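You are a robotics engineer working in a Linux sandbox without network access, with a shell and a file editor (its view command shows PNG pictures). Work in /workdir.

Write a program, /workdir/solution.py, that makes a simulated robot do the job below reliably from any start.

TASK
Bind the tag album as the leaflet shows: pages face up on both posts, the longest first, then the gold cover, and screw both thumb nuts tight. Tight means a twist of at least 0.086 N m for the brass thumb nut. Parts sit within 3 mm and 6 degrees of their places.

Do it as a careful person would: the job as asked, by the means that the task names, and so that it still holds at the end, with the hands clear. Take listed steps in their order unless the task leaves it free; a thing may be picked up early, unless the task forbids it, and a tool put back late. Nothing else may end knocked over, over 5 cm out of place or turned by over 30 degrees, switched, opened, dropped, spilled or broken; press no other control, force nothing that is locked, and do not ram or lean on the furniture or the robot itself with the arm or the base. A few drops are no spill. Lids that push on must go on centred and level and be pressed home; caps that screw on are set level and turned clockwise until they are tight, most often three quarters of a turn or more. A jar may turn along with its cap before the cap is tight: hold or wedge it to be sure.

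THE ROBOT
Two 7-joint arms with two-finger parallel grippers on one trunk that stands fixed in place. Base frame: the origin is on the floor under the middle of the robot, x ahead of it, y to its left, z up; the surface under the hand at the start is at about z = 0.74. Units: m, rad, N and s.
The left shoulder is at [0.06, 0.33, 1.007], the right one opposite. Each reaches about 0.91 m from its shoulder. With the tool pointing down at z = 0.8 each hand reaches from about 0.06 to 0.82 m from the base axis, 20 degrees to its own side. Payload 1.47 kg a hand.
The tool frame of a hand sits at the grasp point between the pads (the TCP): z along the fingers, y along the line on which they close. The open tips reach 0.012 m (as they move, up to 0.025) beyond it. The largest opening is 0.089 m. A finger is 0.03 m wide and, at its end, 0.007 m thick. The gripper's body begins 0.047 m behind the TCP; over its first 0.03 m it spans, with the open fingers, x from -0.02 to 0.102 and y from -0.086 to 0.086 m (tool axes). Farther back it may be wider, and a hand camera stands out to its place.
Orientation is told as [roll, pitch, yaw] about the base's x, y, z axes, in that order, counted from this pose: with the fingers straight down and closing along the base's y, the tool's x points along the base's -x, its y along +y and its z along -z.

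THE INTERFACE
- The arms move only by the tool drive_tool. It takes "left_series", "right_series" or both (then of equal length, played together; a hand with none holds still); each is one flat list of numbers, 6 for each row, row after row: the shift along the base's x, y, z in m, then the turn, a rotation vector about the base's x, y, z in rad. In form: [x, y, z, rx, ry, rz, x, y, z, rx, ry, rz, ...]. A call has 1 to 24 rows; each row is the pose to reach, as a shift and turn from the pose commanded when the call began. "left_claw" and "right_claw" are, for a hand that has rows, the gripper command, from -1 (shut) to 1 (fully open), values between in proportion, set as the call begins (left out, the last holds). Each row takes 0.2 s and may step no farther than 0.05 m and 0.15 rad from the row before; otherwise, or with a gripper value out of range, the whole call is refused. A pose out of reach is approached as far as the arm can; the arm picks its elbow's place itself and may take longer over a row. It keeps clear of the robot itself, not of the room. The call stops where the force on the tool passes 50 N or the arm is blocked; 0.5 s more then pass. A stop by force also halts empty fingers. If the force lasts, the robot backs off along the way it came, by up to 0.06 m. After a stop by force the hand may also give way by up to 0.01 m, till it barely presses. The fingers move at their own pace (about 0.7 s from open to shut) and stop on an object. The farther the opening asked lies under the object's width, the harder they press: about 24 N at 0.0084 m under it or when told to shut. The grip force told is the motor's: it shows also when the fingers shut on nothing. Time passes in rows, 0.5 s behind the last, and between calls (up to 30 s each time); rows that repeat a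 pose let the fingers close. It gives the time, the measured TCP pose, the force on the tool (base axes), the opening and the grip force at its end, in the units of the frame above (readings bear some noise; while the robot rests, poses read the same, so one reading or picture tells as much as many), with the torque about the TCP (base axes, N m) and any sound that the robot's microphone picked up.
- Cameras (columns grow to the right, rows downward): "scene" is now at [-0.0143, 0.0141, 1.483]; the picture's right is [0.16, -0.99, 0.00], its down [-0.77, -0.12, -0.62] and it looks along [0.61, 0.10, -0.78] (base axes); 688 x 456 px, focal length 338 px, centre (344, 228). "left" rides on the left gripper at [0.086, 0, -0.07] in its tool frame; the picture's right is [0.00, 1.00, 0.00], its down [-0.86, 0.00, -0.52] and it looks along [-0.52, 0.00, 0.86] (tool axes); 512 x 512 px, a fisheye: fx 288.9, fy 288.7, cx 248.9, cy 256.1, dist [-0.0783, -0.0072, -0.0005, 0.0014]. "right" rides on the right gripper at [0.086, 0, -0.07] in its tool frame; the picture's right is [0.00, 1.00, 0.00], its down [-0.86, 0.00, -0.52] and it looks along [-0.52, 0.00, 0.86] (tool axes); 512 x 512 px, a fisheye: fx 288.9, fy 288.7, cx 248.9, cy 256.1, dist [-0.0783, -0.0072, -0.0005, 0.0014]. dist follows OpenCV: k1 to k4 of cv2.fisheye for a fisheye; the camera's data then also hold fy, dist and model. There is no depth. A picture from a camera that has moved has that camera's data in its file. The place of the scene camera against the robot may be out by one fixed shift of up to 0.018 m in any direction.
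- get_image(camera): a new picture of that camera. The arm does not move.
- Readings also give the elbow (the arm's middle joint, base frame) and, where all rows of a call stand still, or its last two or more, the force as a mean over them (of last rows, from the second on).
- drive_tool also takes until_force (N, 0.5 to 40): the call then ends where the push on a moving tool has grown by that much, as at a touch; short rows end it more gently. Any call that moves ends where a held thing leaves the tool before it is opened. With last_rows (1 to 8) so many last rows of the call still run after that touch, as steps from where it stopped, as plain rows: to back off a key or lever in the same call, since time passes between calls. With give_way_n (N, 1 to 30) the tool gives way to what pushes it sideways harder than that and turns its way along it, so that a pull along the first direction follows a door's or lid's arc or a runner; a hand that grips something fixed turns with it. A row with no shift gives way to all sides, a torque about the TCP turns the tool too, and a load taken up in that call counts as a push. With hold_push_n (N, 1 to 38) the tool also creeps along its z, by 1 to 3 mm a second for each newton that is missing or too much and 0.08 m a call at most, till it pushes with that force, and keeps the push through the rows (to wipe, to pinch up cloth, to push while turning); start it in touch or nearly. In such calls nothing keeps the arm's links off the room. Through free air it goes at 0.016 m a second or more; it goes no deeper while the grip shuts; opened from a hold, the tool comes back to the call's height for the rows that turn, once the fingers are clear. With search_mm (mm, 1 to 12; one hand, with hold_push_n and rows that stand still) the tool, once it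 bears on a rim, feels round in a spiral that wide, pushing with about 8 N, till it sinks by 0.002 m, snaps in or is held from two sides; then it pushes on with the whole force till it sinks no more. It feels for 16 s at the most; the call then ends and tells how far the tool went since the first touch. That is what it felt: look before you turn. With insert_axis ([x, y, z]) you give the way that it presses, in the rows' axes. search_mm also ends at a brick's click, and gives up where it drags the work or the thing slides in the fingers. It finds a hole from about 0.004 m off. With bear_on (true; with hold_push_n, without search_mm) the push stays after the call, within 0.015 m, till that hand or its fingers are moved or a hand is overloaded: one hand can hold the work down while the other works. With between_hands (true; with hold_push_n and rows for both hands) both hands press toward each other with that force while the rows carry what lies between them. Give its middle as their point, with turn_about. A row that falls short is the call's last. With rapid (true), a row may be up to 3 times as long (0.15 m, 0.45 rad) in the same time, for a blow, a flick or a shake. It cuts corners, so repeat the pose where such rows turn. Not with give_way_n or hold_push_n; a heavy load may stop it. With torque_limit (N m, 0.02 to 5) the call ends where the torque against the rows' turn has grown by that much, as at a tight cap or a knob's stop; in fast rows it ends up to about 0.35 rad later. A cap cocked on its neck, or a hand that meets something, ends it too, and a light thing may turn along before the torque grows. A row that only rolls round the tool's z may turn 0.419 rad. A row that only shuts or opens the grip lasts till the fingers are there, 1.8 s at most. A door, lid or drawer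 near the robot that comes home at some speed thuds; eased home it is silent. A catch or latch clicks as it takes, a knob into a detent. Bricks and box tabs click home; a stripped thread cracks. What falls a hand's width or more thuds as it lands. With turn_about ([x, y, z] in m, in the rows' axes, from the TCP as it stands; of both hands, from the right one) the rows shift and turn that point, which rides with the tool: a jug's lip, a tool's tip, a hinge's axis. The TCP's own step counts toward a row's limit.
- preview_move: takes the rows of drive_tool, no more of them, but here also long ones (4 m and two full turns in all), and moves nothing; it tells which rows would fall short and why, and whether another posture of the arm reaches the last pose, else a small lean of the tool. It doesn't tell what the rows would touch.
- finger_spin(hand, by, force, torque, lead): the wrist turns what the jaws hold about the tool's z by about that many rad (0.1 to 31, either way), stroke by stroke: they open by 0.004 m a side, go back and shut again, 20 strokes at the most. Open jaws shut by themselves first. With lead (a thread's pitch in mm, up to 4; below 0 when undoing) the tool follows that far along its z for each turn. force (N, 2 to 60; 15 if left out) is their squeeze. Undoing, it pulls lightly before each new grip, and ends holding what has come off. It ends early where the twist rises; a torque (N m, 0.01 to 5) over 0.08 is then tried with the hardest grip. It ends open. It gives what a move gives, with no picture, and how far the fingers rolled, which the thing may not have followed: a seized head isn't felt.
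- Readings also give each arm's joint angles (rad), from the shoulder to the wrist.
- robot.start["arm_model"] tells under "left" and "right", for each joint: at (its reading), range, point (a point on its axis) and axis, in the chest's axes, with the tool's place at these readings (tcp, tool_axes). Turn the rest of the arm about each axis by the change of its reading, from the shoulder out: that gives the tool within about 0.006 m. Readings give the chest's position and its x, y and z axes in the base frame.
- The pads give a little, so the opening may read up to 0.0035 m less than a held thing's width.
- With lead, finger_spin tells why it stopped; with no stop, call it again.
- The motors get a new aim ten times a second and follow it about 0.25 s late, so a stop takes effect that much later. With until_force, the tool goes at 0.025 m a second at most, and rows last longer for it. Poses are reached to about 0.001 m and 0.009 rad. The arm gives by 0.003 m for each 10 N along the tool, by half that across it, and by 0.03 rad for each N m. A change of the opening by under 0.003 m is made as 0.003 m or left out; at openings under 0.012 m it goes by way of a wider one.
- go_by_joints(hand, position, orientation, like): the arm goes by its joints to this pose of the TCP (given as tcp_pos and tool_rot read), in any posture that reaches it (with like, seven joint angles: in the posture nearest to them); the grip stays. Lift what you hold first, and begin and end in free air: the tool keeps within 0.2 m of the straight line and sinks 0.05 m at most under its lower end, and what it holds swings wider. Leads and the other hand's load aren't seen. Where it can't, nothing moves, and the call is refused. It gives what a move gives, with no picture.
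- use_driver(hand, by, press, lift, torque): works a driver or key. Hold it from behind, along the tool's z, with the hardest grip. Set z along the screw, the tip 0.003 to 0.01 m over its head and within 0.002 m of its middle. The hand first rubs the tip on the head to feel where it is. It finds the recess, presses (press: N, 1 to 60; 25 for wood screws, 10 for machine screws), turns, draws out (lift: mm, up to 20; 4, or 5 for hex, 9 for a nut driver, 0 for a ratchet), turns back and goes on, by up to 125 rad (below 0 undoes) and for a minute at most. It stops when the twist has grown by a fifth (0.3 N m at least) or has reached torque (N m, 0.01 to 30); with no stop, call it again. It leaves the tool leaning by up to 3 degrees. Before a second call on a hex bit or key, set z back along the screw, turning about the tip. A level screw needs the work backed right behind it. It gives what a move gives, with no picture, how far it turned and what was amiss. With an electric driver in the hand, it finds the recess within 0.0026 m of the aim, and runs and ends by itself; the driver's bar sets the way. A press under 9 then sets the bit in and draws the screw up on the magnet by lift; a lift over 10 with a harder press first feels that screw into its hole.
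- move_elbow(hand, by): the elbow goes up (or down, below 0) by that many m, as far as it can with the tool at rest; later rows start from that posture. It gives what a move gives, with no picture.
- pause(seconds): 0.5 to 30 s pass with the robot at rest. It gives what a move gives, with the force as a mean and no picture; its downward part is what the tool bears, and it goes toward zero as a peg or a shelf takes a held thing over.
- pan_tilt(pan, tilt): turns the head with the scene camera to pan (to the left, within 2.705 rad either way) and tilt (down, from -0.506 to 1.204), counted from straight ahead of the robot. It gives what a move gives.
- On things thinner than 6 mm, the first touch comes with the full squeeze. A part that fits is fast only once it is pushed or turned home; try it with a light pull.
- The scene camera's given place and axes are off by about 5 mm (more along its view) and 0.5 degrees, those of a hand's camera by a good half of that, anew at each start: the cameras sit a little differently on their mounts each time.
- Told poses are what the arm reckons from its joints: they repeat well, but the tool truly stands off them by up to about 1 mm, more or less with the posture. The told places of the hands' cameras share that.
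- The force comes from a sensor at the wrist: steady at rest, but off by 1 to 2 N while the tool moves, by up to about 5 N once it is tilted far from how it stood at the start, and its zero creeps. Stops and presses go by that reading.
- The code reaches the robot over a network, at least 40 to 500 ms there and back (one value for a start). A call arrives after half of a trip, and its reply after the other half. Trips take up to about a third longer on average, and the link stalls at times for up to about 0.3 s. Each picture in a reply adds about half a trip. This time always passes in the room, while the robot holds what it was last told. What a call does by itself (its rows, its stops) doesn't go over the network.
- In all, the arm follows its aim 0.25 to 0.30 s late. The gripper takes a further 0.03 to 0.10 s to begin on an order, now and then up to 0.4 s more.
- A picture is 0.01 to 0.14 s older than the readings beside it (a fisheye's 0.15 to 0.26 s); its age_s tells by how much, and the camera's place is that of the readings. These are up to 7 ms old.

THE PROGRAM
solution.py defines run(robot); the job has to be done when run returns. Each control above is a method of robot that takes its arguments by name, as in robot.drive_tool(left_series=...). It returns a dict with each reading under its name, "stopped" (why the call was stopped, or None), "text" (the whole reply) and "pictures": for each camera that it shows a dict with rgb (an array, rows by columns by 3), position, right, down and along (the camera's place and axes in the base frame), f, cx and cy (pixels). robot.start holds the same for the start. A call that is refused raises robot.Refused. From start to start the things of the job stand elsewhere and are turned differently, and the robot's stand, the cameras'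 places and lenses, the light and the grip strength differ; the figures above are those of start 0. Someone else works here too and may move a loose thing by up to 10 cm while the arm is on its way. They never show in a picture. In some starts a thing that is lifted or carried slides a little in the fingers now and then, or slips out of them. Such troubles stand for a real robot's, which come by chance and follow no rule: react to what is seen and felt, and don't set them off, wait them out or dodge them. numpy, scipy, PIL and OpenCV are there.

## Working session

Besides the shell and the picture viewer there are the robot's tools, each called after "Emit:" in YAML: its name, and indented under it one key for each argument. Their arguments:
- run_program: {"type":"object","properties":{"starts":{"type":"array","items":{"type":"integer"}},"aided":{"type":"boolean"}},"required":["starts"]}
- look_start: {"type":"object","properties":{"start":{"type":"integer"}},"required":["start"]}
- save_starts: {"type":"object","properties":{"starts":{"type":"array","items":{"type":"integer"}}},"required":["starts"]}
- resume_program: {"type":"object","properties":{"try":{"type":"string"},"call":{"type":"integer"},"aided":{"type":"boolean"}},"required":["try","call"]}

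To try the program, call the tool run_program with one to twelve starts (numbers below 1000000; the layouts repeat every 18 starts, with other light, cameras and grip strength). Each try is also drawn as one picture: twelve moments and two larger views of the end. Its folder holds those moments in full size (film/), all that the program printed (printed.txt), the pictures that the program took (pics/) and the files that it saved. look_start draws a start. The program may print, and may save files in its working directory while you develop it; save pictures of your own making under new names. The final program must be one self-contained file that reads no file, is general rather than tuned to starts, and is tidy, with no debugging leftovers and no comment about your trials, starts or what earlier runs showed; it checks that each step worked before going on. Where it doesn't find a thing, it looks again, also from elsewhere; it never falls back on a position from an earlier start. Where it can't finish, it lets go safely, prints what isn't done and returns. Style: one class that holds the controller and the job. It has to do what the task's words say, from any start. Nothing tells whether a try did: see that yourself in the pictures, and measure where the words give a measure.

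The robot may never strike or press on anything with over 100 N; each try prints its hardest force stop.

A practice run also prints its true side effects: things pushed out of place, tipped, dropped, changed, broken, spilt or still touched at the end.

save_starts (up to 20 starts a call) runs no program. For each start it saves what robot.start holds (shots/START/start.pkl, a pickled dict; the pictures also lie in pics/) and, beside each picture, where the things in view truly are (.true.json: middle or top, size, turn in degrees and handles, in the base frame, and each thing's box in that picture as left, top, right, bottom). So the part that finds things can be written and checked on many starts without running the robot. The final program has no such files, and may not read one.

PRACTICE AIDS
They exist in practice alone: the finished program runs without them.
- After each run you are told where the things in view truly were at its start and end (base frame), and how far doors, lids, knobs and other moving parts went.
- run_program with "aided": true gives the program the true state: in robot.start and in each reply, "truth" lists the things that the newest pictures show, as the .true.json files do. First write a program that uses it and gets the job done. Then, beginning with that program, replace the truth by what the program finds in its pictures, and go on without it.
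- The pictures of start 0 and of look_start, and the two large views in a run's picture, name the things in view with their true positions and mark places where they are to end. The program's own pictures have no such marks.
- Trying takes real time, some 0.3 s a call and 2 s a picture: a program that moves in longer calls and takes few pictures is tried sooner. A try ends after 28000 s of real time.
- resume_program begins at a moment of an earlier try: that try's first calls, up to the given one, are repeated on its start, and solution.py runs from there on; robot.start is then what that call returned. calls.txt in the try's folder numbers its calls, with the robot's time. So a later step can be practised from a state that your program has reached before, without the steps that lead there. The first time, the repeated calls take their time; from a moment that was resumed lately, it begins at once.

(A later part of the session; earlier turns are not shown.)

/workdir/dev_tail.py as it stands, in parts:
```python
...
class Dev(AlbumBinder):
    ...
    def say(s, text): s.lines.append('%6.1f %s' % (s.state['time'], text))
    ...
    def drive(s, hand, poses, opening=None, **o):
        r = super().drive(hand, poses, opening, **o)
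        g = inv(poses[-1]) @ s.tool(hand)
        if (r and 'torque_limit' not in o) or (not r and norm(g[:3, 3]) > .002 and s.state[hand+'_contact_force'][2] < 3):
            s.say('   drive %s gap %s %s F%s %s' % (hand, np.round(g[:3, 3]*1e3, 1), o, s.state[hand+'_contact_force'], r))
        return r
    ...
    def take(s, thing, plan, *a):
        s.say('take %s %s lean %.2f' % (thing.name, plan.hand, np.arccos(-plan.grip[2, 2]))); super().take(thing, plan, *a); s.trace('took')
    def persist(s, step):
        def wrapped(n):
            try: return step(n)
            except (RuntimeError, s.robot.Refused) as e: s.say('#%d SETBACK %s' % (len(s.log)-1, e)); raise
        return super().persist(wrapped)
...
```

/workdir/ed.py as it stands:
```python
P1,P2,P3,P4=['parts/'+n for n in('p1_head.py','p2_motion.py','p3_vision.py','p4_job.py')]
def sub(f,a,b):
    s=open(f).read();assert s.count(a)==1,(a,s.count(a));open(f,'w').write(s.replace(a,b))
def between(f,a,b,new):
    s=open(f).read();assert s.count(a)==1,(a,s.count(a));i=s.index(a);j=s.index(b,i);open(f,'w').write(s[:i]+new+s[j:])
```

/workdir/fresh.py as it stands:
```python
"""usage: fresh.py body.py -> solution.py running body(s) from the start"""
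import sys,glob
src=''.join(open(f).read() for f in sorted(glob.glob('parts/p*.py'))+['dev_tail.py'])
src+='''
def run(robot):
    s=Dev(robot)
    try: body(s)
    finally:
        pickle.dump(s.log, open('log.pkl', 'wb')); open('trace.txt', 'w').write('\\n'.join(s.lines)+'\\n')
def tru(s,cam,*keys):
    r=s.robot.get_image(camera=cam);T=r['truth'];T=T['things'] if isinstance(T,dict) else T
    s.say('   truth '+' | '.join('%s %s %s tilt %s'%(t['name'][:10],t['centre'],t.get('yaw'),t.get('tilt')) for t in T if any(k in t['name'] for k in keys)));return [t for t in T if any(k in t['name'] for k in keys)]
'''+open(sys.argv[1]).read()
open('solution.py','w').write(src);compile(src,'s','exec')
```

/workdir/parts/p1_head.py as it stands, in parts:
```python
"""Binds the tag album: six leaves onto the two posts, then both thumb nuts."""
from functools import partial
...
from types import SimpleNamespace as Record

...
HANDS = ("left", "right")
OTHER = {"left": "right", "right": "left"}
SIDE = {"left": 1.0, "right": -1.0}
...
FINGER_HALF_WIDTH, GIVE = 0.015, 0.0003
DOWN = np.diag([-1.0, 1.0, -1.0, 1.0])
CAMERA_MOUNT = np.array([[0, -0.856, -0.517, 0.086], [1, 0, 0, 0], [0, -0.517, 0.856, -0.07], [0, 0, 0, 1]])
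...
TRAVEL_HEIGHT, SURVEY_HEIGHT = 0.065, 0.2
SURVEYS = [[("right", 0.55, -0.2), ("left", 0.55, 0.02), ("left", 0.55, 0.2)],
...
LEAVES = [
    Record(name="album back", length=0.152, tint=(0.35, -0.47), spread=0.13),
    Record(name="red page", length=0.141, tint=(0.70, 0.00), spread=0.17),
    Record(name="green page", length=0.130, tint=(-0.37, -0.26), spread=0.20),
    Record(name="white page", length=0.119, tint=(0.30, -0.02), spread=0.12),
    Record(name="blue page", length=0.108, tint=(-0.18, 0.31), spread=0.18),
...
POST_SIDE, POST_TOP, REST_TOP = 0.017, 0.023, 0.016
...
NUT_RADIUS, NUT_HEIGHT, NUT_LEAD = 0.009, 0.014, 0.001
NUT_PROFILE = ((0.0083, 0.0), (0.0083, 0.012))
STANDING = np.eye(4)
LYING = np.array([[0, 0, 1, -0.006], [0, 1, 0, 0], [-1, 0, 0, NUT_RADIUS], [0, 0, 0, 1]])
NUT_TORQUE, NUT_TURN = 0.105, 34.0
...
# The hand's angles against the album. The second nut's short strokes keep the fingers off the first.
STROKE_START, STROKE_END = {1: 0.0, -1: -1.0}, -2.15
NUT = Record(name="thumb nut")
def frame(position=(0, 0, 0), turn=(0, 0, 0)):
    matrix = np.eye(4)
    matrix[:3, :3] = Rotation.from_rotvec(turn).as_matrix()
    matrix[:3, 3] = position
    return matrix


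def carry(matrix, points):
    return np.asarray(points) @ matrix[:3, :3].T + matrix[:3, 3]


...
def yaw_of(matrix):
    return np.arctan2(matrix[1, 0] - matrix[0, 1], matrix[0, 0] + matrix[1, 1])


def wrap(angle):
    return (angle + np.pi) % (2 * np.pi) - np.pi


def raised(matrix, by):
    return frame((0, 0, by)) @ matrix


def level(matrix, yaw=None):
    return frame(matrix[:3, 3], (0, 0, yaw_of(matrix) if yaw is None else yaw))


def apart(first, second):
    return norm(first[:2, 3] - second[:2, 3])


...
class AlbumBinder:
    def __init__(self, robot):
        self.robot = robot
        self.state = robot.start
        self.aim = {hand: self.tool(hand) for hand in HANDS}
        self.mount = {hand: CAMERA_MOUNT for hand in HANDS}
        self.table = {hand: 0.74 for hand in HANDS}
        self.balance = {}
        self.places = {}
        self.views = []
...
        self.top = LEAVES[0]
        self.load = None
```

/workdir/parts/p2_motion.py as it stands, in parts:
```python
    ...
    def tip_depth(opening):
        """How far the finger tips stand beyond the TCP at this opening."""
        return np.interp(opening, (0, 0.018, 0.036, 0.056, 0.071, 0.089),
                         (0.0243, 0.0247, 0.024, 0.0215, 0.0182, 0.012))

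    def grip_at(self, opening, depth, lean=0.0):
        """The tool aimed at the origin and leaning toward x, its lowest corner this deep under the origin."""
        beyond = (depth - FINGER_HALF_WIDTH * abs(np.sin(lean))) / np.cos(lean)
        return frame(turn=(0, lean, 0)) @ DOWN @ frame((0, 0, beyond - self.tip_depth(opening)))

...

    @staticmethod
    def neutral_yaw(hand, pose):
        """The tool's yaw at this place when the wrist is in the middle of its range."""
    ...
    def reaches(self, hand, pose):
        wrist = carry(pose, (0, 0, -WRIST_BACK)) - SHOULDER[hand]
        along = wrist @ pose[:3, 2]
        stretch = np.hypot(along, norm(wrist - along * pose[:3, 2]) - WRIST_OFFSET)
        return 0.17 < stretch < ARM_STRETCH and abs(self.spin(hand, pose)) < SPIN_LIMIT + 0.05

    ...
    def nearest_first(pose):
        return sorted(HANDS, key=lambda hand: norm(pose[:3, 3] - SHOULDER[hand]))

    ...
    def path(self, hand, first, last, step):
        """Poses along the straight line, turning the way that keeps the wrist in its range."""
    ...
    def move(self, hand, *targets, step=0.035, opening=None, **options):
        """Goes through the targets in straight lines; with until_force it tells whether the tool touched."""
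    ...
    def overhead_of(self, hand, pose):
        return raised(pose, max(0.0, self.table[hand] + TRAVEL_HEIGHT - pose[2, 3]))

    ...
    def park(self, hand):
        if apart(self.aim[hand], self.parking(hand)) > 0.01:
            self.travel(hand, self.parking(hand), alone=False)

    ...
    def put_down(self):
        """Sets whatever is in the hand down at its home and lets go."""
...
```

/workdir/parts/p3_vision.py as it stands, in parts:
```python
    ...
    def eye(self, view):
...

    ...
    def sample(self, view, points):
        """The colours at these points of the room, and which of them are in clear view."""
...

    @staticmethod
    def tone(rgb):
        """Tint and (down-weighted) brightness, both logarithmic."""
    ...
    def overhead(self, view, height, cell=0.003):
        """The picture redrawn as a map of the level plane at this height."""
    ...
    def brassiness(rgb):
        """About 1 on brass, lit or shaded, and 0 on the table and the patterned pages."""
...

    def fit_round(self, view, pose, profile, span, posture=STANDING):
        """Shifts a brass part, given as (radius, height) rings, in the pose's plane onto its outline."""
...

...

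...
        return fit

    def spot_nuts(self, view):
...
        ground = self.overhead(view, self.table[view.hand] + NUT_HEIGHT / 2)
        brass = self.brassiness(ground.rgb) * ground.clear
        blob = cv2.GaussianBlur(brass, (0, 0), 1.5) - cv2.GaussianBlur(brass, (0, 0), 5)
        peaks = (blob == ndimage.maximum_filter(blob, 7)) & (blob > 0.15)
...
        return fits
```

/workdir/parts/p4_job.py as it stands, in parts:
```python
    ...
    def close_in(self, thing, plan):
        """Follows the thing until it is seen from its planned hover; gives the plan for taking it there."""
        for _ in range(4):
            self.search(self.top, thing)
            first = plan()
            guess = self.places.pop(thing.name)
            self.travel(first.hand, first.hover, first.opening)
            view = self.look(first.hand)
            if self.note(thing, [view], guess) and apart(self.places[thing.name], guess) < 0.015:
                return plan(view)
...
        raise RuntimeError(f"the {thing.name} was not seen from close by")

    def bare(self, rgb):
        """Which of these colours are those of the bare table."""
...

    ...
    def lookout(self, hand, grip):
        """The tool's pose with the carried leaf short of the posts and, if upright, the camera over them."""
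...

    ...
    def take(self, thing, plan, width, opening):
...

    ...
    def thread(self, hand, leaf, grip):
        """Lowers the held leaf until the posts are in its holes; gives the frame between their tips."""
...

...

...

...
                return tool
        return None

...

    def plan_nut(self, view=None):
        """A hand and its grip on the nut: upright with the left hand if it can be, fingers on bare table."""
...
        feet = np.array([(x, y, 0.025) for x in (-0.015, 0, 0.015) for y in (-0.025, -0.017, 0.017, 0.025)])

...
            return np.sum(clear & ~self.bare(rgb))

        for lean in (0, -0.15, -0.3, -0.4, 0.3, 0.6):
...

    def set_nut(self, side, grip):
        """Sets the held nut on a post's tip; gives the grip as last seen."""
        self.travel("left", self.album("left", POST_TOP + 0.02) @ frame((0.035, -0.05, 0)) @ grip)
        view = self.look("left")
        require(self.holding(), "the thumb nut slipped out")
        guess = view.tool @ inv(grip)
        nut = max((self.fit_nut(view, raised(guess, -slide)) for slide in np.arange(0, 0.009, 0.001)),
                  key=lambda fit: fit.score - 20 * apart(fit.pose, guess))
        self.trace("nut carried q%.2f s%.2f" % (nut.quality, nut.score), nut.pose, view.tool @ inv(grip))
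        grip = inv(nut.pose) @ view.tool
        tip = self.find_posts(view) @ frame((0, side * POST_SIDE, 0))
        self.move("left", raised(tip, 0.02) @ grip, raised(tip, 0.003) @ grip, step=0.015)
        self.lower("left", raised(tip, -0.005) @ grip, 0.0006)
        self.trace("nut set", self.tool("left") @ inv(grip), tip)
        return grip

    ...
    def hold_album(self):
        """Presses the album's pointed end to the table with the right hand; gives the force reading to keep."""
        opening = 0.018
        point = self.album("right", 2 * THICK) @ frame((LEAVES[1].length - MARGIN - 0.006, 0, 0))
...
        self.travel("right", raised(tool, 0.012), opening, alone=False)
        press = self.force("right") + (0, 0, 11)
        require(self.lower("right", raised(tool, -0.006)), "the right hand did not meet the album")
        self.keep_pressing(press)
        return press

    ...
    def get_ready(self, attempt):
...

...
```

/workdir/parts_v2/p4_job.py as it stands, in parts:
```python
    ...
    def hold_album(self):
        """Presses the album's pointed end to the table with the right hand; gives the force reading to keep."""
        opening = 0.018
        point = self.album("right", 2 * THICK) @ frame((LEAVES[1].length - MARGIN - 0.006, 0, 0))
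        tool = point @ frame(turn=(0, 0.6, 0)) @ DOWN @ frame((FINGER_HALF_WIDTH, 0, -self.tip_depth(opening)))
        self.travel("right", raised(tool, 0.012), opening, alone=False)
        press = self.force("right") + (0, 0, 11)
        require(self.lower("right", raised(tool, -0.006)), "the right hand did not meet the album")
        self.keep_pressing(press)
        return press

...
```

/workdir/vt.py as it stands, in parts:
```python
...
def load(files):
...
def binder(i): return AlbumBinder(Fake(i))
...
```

```bash
cd /workdir && export OMP_NUM_THREADS=1 OPENBLAS_NUM_THREADS=1 && python3 - <<'E'
from ed import *
sub(P2,'''    @staticmethod
    def neutral_yaw(''','''    def on_corner(self, opening, lean):
        """The tool leaning toward x with the lower corners of its fingers on the y axis."""
        return frame(turn=(0, lean, 0)) @ DOWN @ frame((FINGER_HALF_WIDTH, 0, -self.tip_depth(opening)))

    @staticmethod
    def neutral_yaw(''')
s=open(P3).read();i=s.index('    def fit_nut(')
open(P3,'w').write(s[:i]+'''    def fit_nut(self, view, guess, posture=STANDING):
        return self.fit_round(view, guess, NUT_PROFILE, 0.008, posture)

    def examine_nut(self, view, guess):
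        """The fit of a loose nut, with how it rests; the axis of a lying one runs along its pose's x."""
        fit = self.fit_nut(view, level(guess, 0))
        spots = np.array([(0, 0, 0), (1, 0, 0), (-1, 0, 0), (0, 1, 0), (0, -1, 0)]) * 0.006 + (0, 0, NUT_HEIGHT)
        middle, *rim = self.sample(view, carry(fit.pose, spots))[0][:, 1]
        fit.rests = "hole up" if middle < 0.55 * np.median(rim) else "upright"
        for yaw in np.arange(0, np.pi, 0.1) if fit.score > 0.35 else ():
            lying = self.fit_nut(view, level(fit.pose, yaw), LYING)
            if lying.score > fit.score:
                fit = Record(**vars(lying), rests="lying")
        return fit

    def spot_nuts(self, view):
        """The fits of all loose nuts in this picture; places that were searched in vain count less."""
        ground = self.overhead(view, self.table[view.hand] + NUT_HEIGHT / 2)
        brass = self.brassiness(ground.rgb) * ground.clear
        blob = cv2.GaussianBlur(brass, (0, 0), 1.5) - cv2.GaussianBlur(brass, (0, 0), 5)
        peaks = (blob == ndimage.maximum_filter(blob, 7)) & (blob > 0.15)
        fits = [self.examine_nut(view, frame(point - (0, 0, NUT_HEIGHT / 2))) for point in ground.points[peaks]]
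        fits = [fit for fit in fits if fit.quality > 0.85 and fit.score > 0.5]
        for fit in fits:
            fit.score -= sum(apart(fit.pose, place) < 0.01 for place in self.in_vain)
        return fits

''')
sub(P1,'''        self.views = []
''','''        self.views = []
        self.in_vain = []
''')
sub(P1,'''NUT_TORQUE, NUT_TURN = 0.105, 34.0
''','''NUT_TORQUE, NUT_TURN = 0.105, 34.0
TIP_LEAN, OFF_CENTRE = 1.1, 0.0065
''')
sub(P4,'''                return plan(view)
''','''                return plan(view)
            self.in_vain.append(guess)
''')
between(P4,'''    def nut_grip(''','''    def set_nut(''','''    def nut_grip(self, lean=0.0, offset=0.0):
        return frame((offset, 0, NUT_HEIGHT / 2)) @ self.grip_at(2 * NUT_RADIUS, 0.004 + 0.005 * abs(lean), lean)

    def tipping_yaw(self, hand, pose):
        """The yaw at which the tool can lean far over without straightening the wrist."""
        return self.neutral_yaw(hand, pose) - SIDE[hand]

    def hover_over(self, hand, nut):
        """A pose within reach that has the hand's camera nearly straight over the nut, or None."""
        for lean, yaw in product((0, 0.3, 0.6), YAWS):
            tool = level(nut, yaw) @ frame((0, 0, 0.148), (0, lean, 0)) @ DOWN @ frame((-0.06, 0, 0.07))
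            if self.reaches(hand, tool):
                return tool
        return None

    def nut_plans(self, hand, nut, rests, lean):
        """The ways to take the nut, the most useful first: to screw it on, to tip it, or just to shift it."""
        turns, offsets = YAWS, (0, -OFF_CENTRE, OFF_CENTRE)
        if rests != "upright":
            turns = sorted((0, np.pi) if rests == "lying" else YAWS,
                           key=lambda turn: abs(wrap(yaw_of(nut) + turn - self.tipping_yaw(hand, nut))))
            offsets = (-OFF_CENTRE, OFF_CENTRE)
        for width, across in [(2 * NUT_RADIUS, 0)] + [(NUT_HEIGHT, np.pi / 2)] * (rests == "lying"):
            for offset, turn in product(offsets, turns):
                grip = frame(turn=(0, 0, turn + across)) @ self.nut_grip(lean, offset)
                square = not (lean or across) and offset == offsets[0]
                if self.reaches(hand, raised(nut @ grip, 0.05)):
                    yield Record(hand=hand, grip=grip, width=width, opening=0.03, tips=square and rests != "upright",
                                 direct=square and rests == "upright" and hand == "left")

    def plan_nut(self, view=None):
        """A hand and its grip on the nut: upright with the left hand if it can be, fingers on bare table."""
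        seen = self.examine_nut(view, self.places[NUT.name]) if view else None
        nut = self.places[NUT.name] = seen.pose if view else level(self.places[NUT.name], 0)
        feet = np.array([(x, y, 0.025) for x in (-0.015, 0, 0.015) for y in (-0.025, -0.017, 0.017, 0.025)])

        def crowding(plan):
            rgb, clear = self.sample(view, carry(nut @ plan.grip, feet))
            return np.sum(clear & ~self.bare(rgb))

        for lean in (0, -0.15, -0.3, -0.4, 0.3, 0.6):
            for hand in [view.hand] if view else self.nearest_first(nut) if lean else HANDS:
                plans = list(self.nut_plans(hand, nut, seen.rests if view else "upright", lean))
                hover = self.hover_over(hand, nut)
                if plans and hover is not None:
                    return Record(**vars(min(plans, key=crowding) if view else plans[0]), hover=hover)
        raise RuntimeError("no hand reaches the thumb nut")

    def handy_spot(self, plan):
        """A free place near the album where the left hand can take the nut, and the tool's pose to leave it there."""
        spots = []
        for view in self.views:
            ground = self.overhead(view, self.table[plan.hand])
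            room = ndimage.distance_transform_edt(np.pad(ground.clear & self.bare(ground.rgb), 1))[1:-1, 1:-1]
            spots += list(ground.points[::3, ::3][room[::3, ::3] * ground.cell > (0.06 if plan.tips else 0.04)])
        album = self.album(plan.hand, 0)[:3, 3]
        for spot in map(frame, sorted(spots, key=lambda point: norm(point - album) + 0.5 * point[0])):
            grip = plan.grip
            if plan.tips:
                grip = (frame(turn=(0, 0, self.tipping_yaw(plan.hand, spot))) @ frame((-0.02, 0, 0.001))
                        @ self.on_corner(plan.width, TIP_LEAN))
            if self.reaches("left", spot @ frame((0, -0.06, 0.08), (0, 0, -np.pi / 2)) @ DOWN):
                for yaw in (0,) if plan.tips else YAWS - YAWS[0] + yaw_of(self.places[NUT.name]):
                    if self.reaches(plan.hand, raised(level(spot, yaw) @ grip, 0.05)):
                        return spot, level(spot, yaw) @ grip
        raise RuntimeError("there is no free place for the thumb nut")

    def fetch_nut(self):
        """Gets a nut upright into the left hand, shifting it or tipping it by quarter turns first if need be."""
        for _ in range(8):
            plan = self.close_in(NUT, self.plan_nut)
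            nut = self.places[NUT.name]
            spot, home = (None, None) if plan.direct else self.handy_spot(plan)
            self.take(NUT, plan, plan.width, 0)
            if plan.direct:
                tool = self.tool("left")
                grip = inv(level(nut, yaw_of(tool @ DOWN))) @ tool
                return frame((grip[0, 3], 0, grip[2, 3])) @ DOWN
            self.load.home = home
            self.put_down()
            self.places[NUT.name] = spot
        raise RuntimeError("the thumb nut did not come to stand within reach")

''')
sub(P4,'''        tool = point @ frame(turn=(0, 0.6, 0)) @ DOWN @ frame((FINGER_HALF_WIDTH, 0, -self.tip_depth(opening)))
''','''        tool = point @ self.on_corner(opening, 0.6)
''')
sub(P1,'''from functools import partial
''','''from functools import partial
from itertools import product
''')
sub(P1,'''TRAVEL_HEIGHT, SURVEY''','''YAWS = np.array(sorted(np.arange(-15, 16) * 0.2, key=lambda turn: abs(turn - 0.05))) - np.pi / 2
TRAVEL_HEIGHT, SURVEY''')
E
cat > t19.py <<'E'
# posture classification on all close nut views in the logs
from vt import *
import os
for r in sorted(sum((glob.glob(f'runs/{a}') for a in sys.argv[1:]),[])):
  if not os.path.exists(r+'/log.pkl'): continue
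  L=pickle.load(open(r+'/log.pkl','rb'));b=binder(0)
  for i,l in enumerate(L):
    if not(l['tag'] in('fetch_nut/close_in','body/close_in') or l['tag'].endswith('body')): continue
    v=view(b,l);t=time.time();F=b.spot_nuts(v);t=time.time()-t
    if not F: print(r,i,'none');continue
    e=b.eye(v);f=min(F,key=lambda f:min(apart(f.pose,e),apart(f.pose,v.tool)));st=b.fit_nut(v,f.pose);ly=max(b.fit_nut(v,level(f.pose,y),LYING).score for y in np.arange(0,3.14,.1))
    sp=np.array([(0, 0, 0), (1, 0, 0), (-1, 0, 0), (0, 1, 0), (0, -1, 0)]) * 0.006 + (0, 0, NUT_HEIGHT);m,*rim=b.sample(v,carry(st.pose,sp))[0][:,1]
    print(r[5:],i,'%-8s ang %2.0f st %.2f d %+.2f hole %.2f'%(f.rests,np.degrees(np.arctan2(apart(f.pose,e),e[2,3]-.747)),st.score,st.score-ly,m/np.median(rim)),'%.1fs'%t)
E
python3 t19.py '015_*' '014_*'
```

```text
014_start114 43 upright  ang 33 st 0.68 d +0.08 hole 2.27 1.0s
014_start114 48 upright  ang  8 st 0.72 d +0.32 hole 2.89 0.7s
014_start114 52 upright  ang  9 st 0.71 d +0.32 hole 2.70 0.7s
014_start114 53 upright  ang 12 st 0.71 d +0.27 hole 2.28 0.5s
014_start115 42 upright  ang  9 st 0.70 d +0.25 hole 1.82 0.9s
014_start115 47 upright  ang  9 st 0.69 d +0.24 hole 1.79 0.5s
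014_start116 42 upright  ang 11 st 0.67 d +0.28 hole 1.86 1.0s
014_start116 46 upright  ang 11 st 0.68 d +0.26 hole 1.62 0.6s
014_start116 51 upright  ang 38 st 0.62 d +0.07 hole 1.53 0.6s
014_start116 52 upright  ang 10 st 0.68 d +0.28 hole 1.62 0.6s
014_start117 42 upright  ang 45 st 0.65 d +0.03 hole 1.03 0.5s
014_start117 43 upright  ang 12 st 0.70 d +0.23 hole 1.89 0.6s
014_start117 48 upright  ang 11 st 0.70 d +0.23 hole 1.61 0.6s
014_start117 49 upright  ang 11 st 0.72 d +0.25 hole 1.71 0.9s
014_start118 42 upright  ang 10 st 0.70 d +0.26 hole 1.48 1.0s
014_start118 47 upright  ang 11 st 0.72 d +0.25 hole 1.73 0.7s
014_start118 48 upright  ang 10 st 0.70 d +0.25 hole 1.56 0.5s
014_start119 43 upright  ang 10 st 0.67 d +0.24 hole 1.66 0.5s
014_start119 48 upright  ang 44 st 0.67 d +0.05 hole 1.05 0.5s
014_start119 49 upright  ang 10 st 0.68 d +0.26 hole 1.55 0.5s
014_start121 42 upright  ang 31 st 0.68 d +0.08 hole 1.46 1.5s
014_start121 47 upright  ang 11 st 0.71 d +0.25 hole 1.80 0.7s
014_start121 51 upright  ang 11 st 0.71 d +0.24 hole 1.84 1.1s
014_start121 52 upright  ang 10 st 0.70 d +0.26 hole 1.95 0.6s
014_start122 42 upright  ang 11 st 0.73 d +0.25 hole 1.94 1.0s
014_start122 47 upright  ang 32 st 0.67 d +0.06 hole 1.56 0.7s
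014_start122 51 lying    ang 47 st 0.69 d -0.01 hole 1.31 0.6s
014_start122 52 lying    ang 10 st 0.51 d -0.18 hole 1.60 0.7s
014_start122 56 lying    ang 10 st 0.52 d -0.15 hole 1.57 0.7s
014_start122 60 lying    ang 10 st 0.54 d -0.16 hole 1.64 0.6s
014_start122 64 lying    ang 10 st 0.52 d -0.16 hole 1.61 0.6s
014_start122 68 lying    ang 10 st 0.52 d -0.19 hole 1.71 0.6s
014_start123 42 upright  ang 35 st 0.67 d +0.07 hole 1.83 1.0s
014_start123 47 upright  ang 22 st 0.65 d +0.10 hole 1.27 0.6s
014_start124 42 upright  ang 10 st 0.68 d +0.20 hole 1.83 0.6s
014_start124 43 upright  ang  9 st 0.65 d +0.22 hole 1.44 0.5s
014_start124 48 upright  ang  9 st 0.66 d +0.22 hole 1.67 0.6s
014_start125 42 upright  ang 10 st 0.69 d +0.27 hole 1.85 0.6s
014_start125 47 upright  ang 11 st 0.70 d +0.21 hole 1.73 0.7s
014_start125 48 upright  ang 10 st 0.69 d +0.28 hole 1.65 0.6s
014_start126 42 upright  ang 22 st 0.66 d +0.12 hole 1.30 1.2s
014_start126 47 upright  ang 11 st 0.71 d +0.26 hole 1.97 0.5s
015_start0 9 upright  ang 22 st 0.64 d +0.12 hole 1.12 1.2s
015_start0 10 lying    ang 45 st 0.65 d -0.02 hole 1.61 1.1s
015_start0 11 lying    ang 42 st 0.67 d -0.01 hole 1.28 1.0s
015_start0 12 lying    ang 42 st 0.62 d -0.03 hole 1.11 1.0s
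015_start0 13 hole up  ang 28 st 0.63 d +0.08 hole 0.37 1.1s
015_start0 14 hole up  ang 43 st 0.65 d +0.03 hole 0.51 1.0s
015_start0 15 hole up  ang 37 st 0.58 d +0.02 hole 0.36 1.1s
015_start0 16 lying    ang 27 st 0.58 d -0.07 hole 1.19 1.1s
015_start0 17 lying    ang 42 st 0.61 d -0.02 hole 1.51 1.1s
015_start0 18 lying    ang 37 st 0.57 d -0.07 hole 1.34 1.1s
015_start0 19 upright  ang 26 st 0.63 d +0.10 hole 0.91 1.1s
015_start0 20 upright  ang 42 st 0.63 d +0.02 hole 1.17 1.1s
015_start0 21 upright  ang 37 st 0.63 d +0.05 hole 1.36 1.1s
015_start1 9 upright  ang 10 st 0.68 d +0.21 hole 1.60 0.7s
015_start1 10 hole up  ang 29 st 0.64 d +0.07 hole 0.15 0.6s
015_start1 11 hole up  ang 41 st 0.61 d +0.01 hole 0.14 0.6s
015_start1 12 hole up  ang 41 st 0.65 d +0.00 hole 0.34 0.6s
015_start1 13 lying    ang 26 st 0.59 d -0.09 hole 1.30 0.6s
015_start1 14 lying    ang 41 st 0.64 d -0.03 hole 1.21 0.6s
015_start1 15 lying    ang 41 st 0.66 d -0.03 hole 1.01 0.6s
015_start1 16 upright  ang 26 st 0.66 d +0.09 hole 1.07 0.6s
015_start1 17 upright  ang 41 st 0.67 d +0.04 hole 1.13 0.6s
015_start1 18 upright  ang 41 st 0.68 d +0.04 hole 1.07 0.6s
015_start1 19 lying    ang 25 st 0.58 d -0.06 hole 1.47 0.6s
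015_start1 20 lying    ang 41 st 0.66 d -0.03 hole 1.54 0.6s
015_start1 21 lying    ang 41 st 0.65 d -0.03 hole 1.00 0.6s
015_start5 9 upright  ang 43 st 0.67 d +0.05 hole 1.02 0.6s
```

```bash
cd /workdir && python3 - <<'E'
from ed import *
sub(P3,'middle < 0.55 *','middle < 0.65 *')
sub(P4,'frame((0, 0, 0.148), (0, lean, 0))','frame((0, 0, 0.148 + 0.02 * lean), (0, lean, 0))')
sub('dev_tail.py',"s.say('take %s %s lean %.2f' % (thing.name, plan.hand, np.arccos(-plan.grip[2, 2])))","s.say('take %s %s%s x%.3f lean %.2f' % (thing.name, plan.hand, ' TIP' if getattr(plan,'tips',0) else '', norm(plan.grip[:2,3]), np.arccos(min(1,-plan.grip[2, 2]))))")
E
cat > e4.py <<'E'
def body(s):
    rng=np.random.default_rng(int(1e4*sum(s.state['left_tcp_pos']))+1)
    s.get_ready(0)
    for h in HANDS: s.persist(partial(s.calibrate,h))
    drops=set(rng.choice(6,2,replace=False)+1);thread=s.thread
    def drop(hand,target,opening,key,lo=0):
        s.park(OTHER[hand]);a,b=(s.overhead_of(hand,p) for p in (s.aim[hand],target));s.move(hand,a)
        P=list(s.path(hand,a,b,.02));k=int(rng.uniform(lo,1)*len(P));s.move(hand,P[k]);s.drive(hand,[P[min(k+1,len(P)-1)]]*2,opening)
        s.say('DROP %s at %d/%d'%(key,k,len(P)));tru(s,hand,key,'back');raise RuntimeError('injected drop')
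    def bad_thread(hand,leaf,grip):
        if LEAVES.index(leaf) in drops:
            drops.discard(LEAVES.index(leaf));drop(hand,s.lookout(hand,grip),.07,leaf.name.split()[0]+' album')
        return thread(hand,leaf,grip)
    s.thread=bad_thread
    for leaf in LEAVES[1:]:
        if not s.persist(partial(s.bind,leaf)): s.say('FAILED '+leaf.name);break
    for k in range(3):
        if not s.persist(lambda n:s.fetch_nut()): s.say('FAILED nut');break
        tru(s,'left','nut')
        if k<2:
            try: drop('left',s.album("left", POST_TOP + 0.02) @ frame((0.035, -0.05, 0))@s.nut_grip(.5),.03,'nut',.3)
            except RuntimeError: pass
    s.persist(s.stand_clear)
E
python3 fresh.py e4.py
```

```text
(no output)
```

Emit:
run_program:
  starts: [0,1,3,5,6,11]
  aided: true

```text
start 0: the program ran to its end; ended at 499 s after 292 calls; force stops 0; side effects: none; picture: runs/016_start0/film.png
truly, at the start (base frame, m): album back middle [0.605, 0.097, 0.751], turned -59.0 degrees; red album page middle [0.541, -0.122, 0.757], turned -98.0 degrees; green album page middle [0.719, 0.261, 0.757], turned -88.0 degrees; white album page middle [0.547, 0.254, 0.757], turned -88.0 degrees; blue album page middle [0.712, -0.145, 0.757], turned -98.0 degrees; pink album page middle [0.633, 0.257, 0.757], turned -88.0 degrees; gold album cover middle [0.626, -0.133, 0.757], turned -98.0 degrees; brass thumb nut middle [0.39, 0.074, 0.747], turned 51.0 degrees; brass thumb nut middle [0.642, -0.026, 0.747], turned 168.0 degrees; page rest middle [0.633, 0.257, 0.748], turned -88.0 degrees; white joy topper middle [0.555, -0.29, 0.765], turned -90.0 degrees; page rest middle [0.626, -0.133, 0.748], turned -98.0 degrees; rainbow trimmings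 board middle [0.64, -0.29, 0.751], turned -90.0 degrees; silver jewel middle [0.63, -0.33, 0.765], turned -90.0 degrees; thick rainbow tag middle [0.705, -0.257, 0.763], turned -90.0 degrees; berry sprig middle [0.685, -0.33, 0.765], turned -90.0 degrees
truly, at the end (base frame, m): album back middle [0.602, 0.095, 0.751], turned -60.0 degrees; red album page middle [0.6, 0.1, 0.744], turned -60.0 degrees; green album page middle [0.597, 0.104, 0.746], turned -60.0 degrees; white album page middle [0.594, 0.109, 0.749], turned -59.0 degrees; blue album page middle [0.592, 0.114, 0.751], turned -59.0 degrees; pink album page middle [0.589, 0.119, 0.754], turned -60.0 degrees; gold album cover middle [0.586, 0.123, 0.756], turned -60.0 degrees; brass thumb nut middle [0.39, 0.074, 0.747], turned 51.0 degrees; brass thumb nut middle [0.524, 0.078, 0.749], turned -15.0 degrees; white joy topper middle [0.555, -0.29, 0.765], turned -90.0 degrees; silver jewel middle [0.63, -0.33, 0.765], turned -90.0 degrees; page rest middle [0.633, 0.257, 0.748], turned -88.0 degrees; rainbow trimmings board middle [0.64, -0.29, 0.751], turned -90.0 degrees; berry sprig middle [0.685, -0.33, 0.765], turned -90.0 degrees; burgundy trimmings board middle [0.64, -0.66, 0.751], turned -90.0 degrees; sample card middle [0.735, -0.475, 0.745], turned -90.0 degrees
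Setback: injected drop.
Setback: the left arm was stopped: stopped in row 1 (left hand): the held thing left the tool; the commanded pose is now the measured one.
Setback: injected drop.

start 1: the program ran to its end; ended at 757 s after 405 calls; force stops 0; side effects: none; picture: runs/016_start1/film.png
truly, at the start (base frame, m): album back middle [0.57, 0.098, 0.751], turned -95.0 degrees; red album page middle [0.507, -0.119, 0.757], turned -90.0 degrees; green album page middle [0.66, 0.279, 0.757], turned -90.0 degrees; white album page middle [0.488, 0.28, 0.757], turned -90.0 degrees; blue album page middle [0.679, -0.118, 0.757], turned -90.0 degrees; pink album page middle [0.574, 0.279, 0.757], turned -90.0 degrees; gold album cover middle [0.593, -0.119, 0.757], turned -90.0 degrees; brass thumb nut middle [0.479, 0.038, 0.747], turned -18.0 degrees; brass thumb nut middle [0.616, -0.195, 0.747], turned 153.0 degrees; page rest middle [0.574, 0.279, 0.748], turned -90.0 degrees; white joy topper middle [0.505, -0.29, 0.765], turned -90.0 degrees; silver jewel middle [0.58, -0.33, 0.765], turned -90.0 degrees; page rest middle [0.593, -0.119, 0.748], turned -90.0 degrees; rainbow trimmings board middle [0.59, -0.29, 0.751], turned -90.0 degrees; thick rainbow tag middle [0.655, -0.257, 0.763], turned -90.0 degrees; berry sprig middle [0.635, -0.329, 0.765], turned -90.0 degrees
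truly, at the end (base frame, m): 
Setback: injected drop.
Setback: the grasp missed.
Setback: the grasp missed.
Setback: injected drop.
Setback: something is in the way at the thumb nut.
Setback: something is in the way at the thumb nut.
Setback: something is in the way at the thumb nut.
Setback: something is in the way at the thumb nut.

start 3: the program ran to its end; ended at 674 s after 345 calls; force stops 0; side effects: none; picture: runs/016_start3/film.png
truly, at the start (base frame, m): album back middle [0.585, 0.019, 0.751], turned -102.0 degrees; red album page middle [0.55, -0.173, 0.757], turned -95.0 degrees; green album page middle [0.651, 0.189, 0.757], turned -82.0 degrees; white album page middle [0.481, 0.166, 0.757], turned -82.0 degrees; blue album page middle [0.721, -0.187, 0.757], turned -95.0 degrees; pink album page middle [0.566, 0.177, 0.757], turned -82.0 degrees; gold album cover middle [0.636, -0.18, 0.757], turned -95.0 degrees; brass thumb nut middle [0.667, 0.06, 0.747], turned 154.0 degrees; brass thumb nut middle [0.513, 0.029, 0.747], turned -119.0 degrees; white joy topper middle [0.555, -0.34, 0.765], turned -90.0 degrees; page rest middle [0.566, 0.177, 0.748], turned -82.0 degrees; page rest middle [0.636, -0.18, 0.748], turned -95.0 degrees; rainbow trimmings board middle [0.64, -0.34, 0.751], turned -90.0 degrees; thick rainbow tag middle [0.705, -0.307, 0.763], turned -90.0 degrees; berry sprig middle [0.685, -0.379, 0.765], turned -90.0 degrees
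truly, at the end (base frame, m): album back middle [0.583, 0.018, 0.751], turned -105.0 degrees; red album page middle [0.583, 0.023, 0.744], turned -105.0 degrees; green album page middle [0.585, 0.028, 0.746], turned -105.0 degrees; white album page middle [0.587, 0.033, 0.748], turned -105.0 degrees; blue album page middle [0.588, 0.039, 0.751], turned -105.0 degrees; pink album page middle [0.59, 0.044, 0.753], turned -105.0 degrees; gold album cover middle [0.591, 0.049, 0.756], turned -105.0 degrees; brass thumb nut middle [0.582, 0.066, 0.764], turned 118.0 degrees; brass thumb nut middle [0.555, 0.086, 0.749], turned -146.0 degrees; white joy topper middle [0.555, -0.34, 0.765], turned -90.0 degrees; silver jewel middle [0.63, -0.38, 0.765], turned -90.0 degrees; rainbow trimmings board middle [0.64, -0.34, 0.751], turned -90.0 degrees; page rest middle [0.566, 0.177, 0.748], turned -82.0 degrees; berry sprig middle [0.685, -0.379, 0.765], turned -90.0 degrees; thick rainbow tag middle [0.705, -0.307, 0.763], turned -90.0 degrees; fir sprig middle [0.74, -0.378, 0.765], turned -90.0 degrees
Setback: injected drop.
Setback: injected drop.
Setback: something is in the way at the thumb nut.
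Setback: something is in the way at the thumb nut.
Setback: something is in the way at the thumb nut.
solution.py:931: RuntimeWarning: invalid value encountered in arccos
  s.say('#%d note %s %s' % (len(s.log)-1, thing.name, r and (np.round(P[:3, 3], 4), np.round(np.degrees([yaw_of(P), np.arccos(P[2, 2])]), 1))))
Setback: something is in the way at the thumb nut.
Setback: something is in the way at the thumb nut.
Setback: something is in the way at the thumb nut.

start 5: the program ran to its end; ended at 827 s after 465 calls; force stops 0; side effects: none; picture: runs/016_start5/film.png
truly, at the start (base frame, m): album back middle [0.61, 0.007, 0.751], turned -82.0 degrees; red album page middle [0.446, -0.172, 0.757], turned -91.0 degrees; green album page middle [0.704, 0.182, 0.757], turned -92.0 degrees; white album page middle [0.532, 0.188, 0.757], turned -92.0 degrees; blue album page middle [0.618, -0.176, 0.757], turned -91.0 degrees; pink album page middle [0.618, 0.185, 0.757], turned -92.0 degrees; gold album cover middle [0.532, -0.174, 0.757], turned -91.0 degrees; brass thumb nut middle [0.771, 0.042, 0.747], turned -113.0 degrees; brass thumb nut middle [0.505, 0.031, 0.747], turned -162.0 degrees; page rest middle [0.532, -0.174, 0.748], turned -91.0 degrees; white joy topper middle [0.555, -0.34, 0.765], turned -90.0 degrees; rainbow trimmings board middle [0.64, -0.34, 0.751], turned -90.0 degrees; thick rainbow tag middle [0.705, -0.307, 0.763], turned -90.0 degrees; berry sprig middle [0.685, -0.379, 0.765], turned -90.0 degrees; page rest middle [0.618, 0.185, 0.748], turned -92.0 degrees; fir sprig middle [0.74, -0.378, 0.765], turned -90.0 degrees
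truly, at the end (base frame, m): album back middle [0.61, 0.007, 0.751], turned -82.0 degrees; red album page middle [0.61, 0.012, 0.744], turned -82.0 degrees; green album page middle [0.609, 0.018, 0.746], turned -82.0 degrees; white album page middle [0.608, 0.024, 0.749], turned -82.0 degrees; blue album page middle [0.646, -0.14, 0.754], turned -91.0 degrees; pink album page middle [0.618, 0.185, 0.757], turned -92.0 degrees; gold album cover middle [0.562, -0.176, 0.757], turned -93.0 degrees; brass thumb nut middle [0.511, 0.036, 0.747], turned 41.0 degrees; brass thumb nut middle [0.549, 0.108, 0.749], turned 58.0 degrees; white joy topper middle [0.555, -0.34, 0.765], turned -90.0 degrees; silver jewel middle [0.63, -0.38, 0.765], turned -90.0 degrees; page rest middle [0.618, 0.185, 0.748], turned -92.0 degrees; rainbow trimmings board middle [0.64, -0.34, 0.751], turned -90.0 degrees; berry sprig middle [0.685, -0.379, 0.765], turned -90.0 degrees; page rest middle [0.558, -0.177, 0.748], turned -93.0 degrees; thick rainbow tag middle [0.705, -0.307, 0.763], turned -90.0 degrees
Setback: injected drop.
Setback: something is in the way at the blue page.
Setback: the grasp missed.
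Setback: the grasp missed.
Setback: the grasp missed.
Setback: the grasp missed.
Setback: the left arm was stopped: stopped in row 7 (left hand): the held thing left the tool; the commanded pose is now the measured one.
Setback: something is in the way at the thumb nut.
Setback: something is in the way at the thumb nut.
Setback: something is in the way at the thumb nut.
Setback: something is in the way at the thumb nut.
Setback: something is in the way at the thumb nut.
Setback: something is in the way at the thumb nut.

start 6: the program crashed; ended at 509 s after 297 calls; force stops 0; side effects: album nut is still touched; picture: runs/016_start6/film.png
truly, at the start (base frame, m): album back middle [0.621, -0.135, 0.751], turned -93.0 degrees; red album page middle [0.558, -0.318, 0.757], turned -93.0 degrees; green album page middle [0.716, 0.0, 0.757], turned -97.0 degrees; white album page middle [0.545, 0.02, 0.757], turned -97.0 degrees; blue album page middle [0.73, -0.328, 0.757], turned -93.0 degrees; pink album page middle [0.631, 0.01, 0.757], turned -97.0 degrees; gold album cover middle [0.644, -0.323, 0.757], turned -93.0 degrees; brass thumb nut middle [0.709, -0.131, 0.747], turned -128.0 degrees; brass thumb nut middle [0.51, -0.206, 0.747], turned -148.0 degrees; white joy topper middle [0.555, -0.49, 0.765], turned -90.0 degrees; rainbow trimmings board middle [0.64, -0.49, 0.751], turned -90.0 degrees; page rest middle [0.644, -0.323, 0.748], turned -93.0 degrees; thick rainbow tag middle [0.705, -0.457, 0.763], turned -90.0 degrees; berry sprig middle [0.685, -0.53, 0.765], turned -90.0 degrees; page rest middle [0.631, 0.01, 0.748], turned -97.0 degrees; fir sprig middle [0.74, -0.529, 0.765], turned -90.0 degrees
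truly, at the end (base frame, m): album back middle [0.627, -0.135, 0.751], turned -93.0 degrees; red album page middle [0.627, -0.13, 0.744], turned -93.0 degrees; green album page middle [0.628, -0.124, 0.746], turned -93.0 degrees; white album page middle [0.629, -0.118, 0.749], turned -92.0 degrees; blue album page middle [0.626, -0.113, 0.751], turned -95.0 degrees; pink album page middle [0.626, -0.124, 0.754], turned -95.0 degrees; gold album cover middle [0.644, -0.323, 0.757], turned -93.0 degrees; brass thumb nut middle [0.533, -0.164, 0.788], turned -150.0 degrees; page rest middle [0.644, -0.323, 0.748], turned -93.0 degrees; page rest middle [0.631, 0.01, 0.748], turned -97.0 degrees; white joy topper middle [0.555, -0.49, 0.765], turned -90.0 degrees; silver jewel middle [0.63, -0.53, 0.765], turned -90.0 degrees; rainbow trimmings board middle [0.64, -0.49, 0.751], turned -90.0 degrees; berry sprig middle [0.685, -0.53, 0.765], turned -90.0 degrees; thick rainbow tag middle [0.705, -0.457, 0.763], turned -90.0 degrees; album leaflet middle [0.899, -0.147, 0.873], turned -86.0 degrees
Setback: injected drop.
Setback: injected drop.
Setback: the grasp missed.
Setback: the grasp missed.
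Setback: the grasp missed.
Setback: the grasp missed.
Setback: the grasp missed.
Traceback (most recent call last):
  File "solution.py", line 950, in run
    try: body(s)
         ~~~~^^^
  File "solution.py", line 976, in body
    try: drop('left',s.album("left", POST_TOP + 0.02) @ frame((0.035, -0.05, 0))@s.nut_grip(.5),.03,'nut',.3)
         ~~~~^^^^^^^^^^^^^^^^^^^^^^^^^^^^^^^^^^^^^^^^^^^^^^^^^^^^^^^^^^^^^^^^^^^^^^^^^^^^^^^^^^^^^^^^^^^^^^^^
  File "solution.py", line 963, in drop
    P=list(s.path(hand,a,b,.02));k=int(rng.uniform(lo,1)*len(P));s.move(hand,P[k]);s.drive(hand,[P[min(k+1,len(P)-1)]]*2,opening)
                                                                                   ~~~~~~~^^^^^^^^^^^^^^^^^^^^^^^^^^^^^^^^^^^^^^^
  File "solution.py", line 919, in drive
    r = super().drive(hand, poses, opening, **o)
  File "solution.py", line 160, in drive
    self.state = self.robot.drive_tool(**options)
                 ~~~~~~~~~~~~~~~~~~~~~^^^^^^^^^^^
Refused: row 1 steps farther than a row can; nothing moved

start 11: the program ran to its end; ended at 516 s after 272 calls; force stops 0; side effects: none; picture: runs/016_start11/film.png
truly, at the start (base frame, m): album back middle [0.602, 0.001, 0.751], turned -71.0 degrees; red album page middle [0.518, -0.178, 0.757], turned -92.0 degrees; green album page middle [0.732, 0.147, 0.757], turned -100.0 degrees; white album page middle [0.563, 0.178, 0.757], turned -100.0 degrees; blue album page middle [0.69, -0.183, 0.757], turned -92.0 degrees; pink album page middle [0.648, 0.162, 0.757], turned -100.0 degrees; gold album cover middle [0.604, -0.181, 0.757], turned -92.0 degrees; brass thumb nut middle [0.474, 0.054, 0.747], turned -32.0 degrees; brass thumb nut middle [0.831, 0.218,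 0.747], turned -27.0 degrees; page rest middle [0.604, -0.181, 0.748], turned -92.0 degrees; white joy topper middle [0.555, -0.34, 0.765], turned -90.0 degrees; rainbow trimmings board middle [0.64, -0.34, 0.751], turned -90.0 degrees; page rest middle [0.648, 0.162, 0.748], turned -100.0 degrees; thick rainbow tag middle [0.705, -0.307, 0.763], turned -90.0 degrees; berry sprig middle [0.685, -0.379, 0.765], turned -90.0 degrees
truly, at the end (base frame, m): album back middle [0.609, 0.003, 0.751], turned -73.0 degrees; red album page middle [0.608, 0.008, 0.744], turned -73.0 degrees; green album page middle [0.686, -0.036, 0.741], turned -80.0 degrees; white album page middle [0.558, 0.176, 0.757], turned -101.0 degrees; blue album page middle [0.69, -0.183, 0.757], turned -92.0 degrees; pink album page middle [0.642, 0.16, 0.757], turned -101.0 degrees; gold album cover middle [0.604, -0.181, 0.757], turned -92.0 degrees; brass thumb nut middle [0.508, -0.009, 0.747], turned -11.0 degrees; white joy topper middle [0.555, -0.34, 0.765], turned -90.0 degrees; silver jewel middle [0.63, -0.38, 0.765], turned -90.0 degrees; rainbow trimmings board middle [0.64, -0.34, 0.751], turned -90.0 degrees; berry sprig middle [0.685, -0.379, 0.765], turned -90.0 degrees; thick rainbow tag middle [0.705, -0.307, 0.763], turned -90.0 degrees; page rest middle [0.642, 0.16, 0.748], turned -101.0 degrees; page rest middle [0.604, -0.181, 0.748], turned -92.0 degrees; fir sprig middle [0.74, -0.378, 0.765], turned -90.0 degrees
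Setback: injected drop.
Setback: the grasp missed.
Setback: the grasp missed.
Setback: the grasp missed.
Setback: the grasp missed.
Setback: something is in the way at the green page.
```

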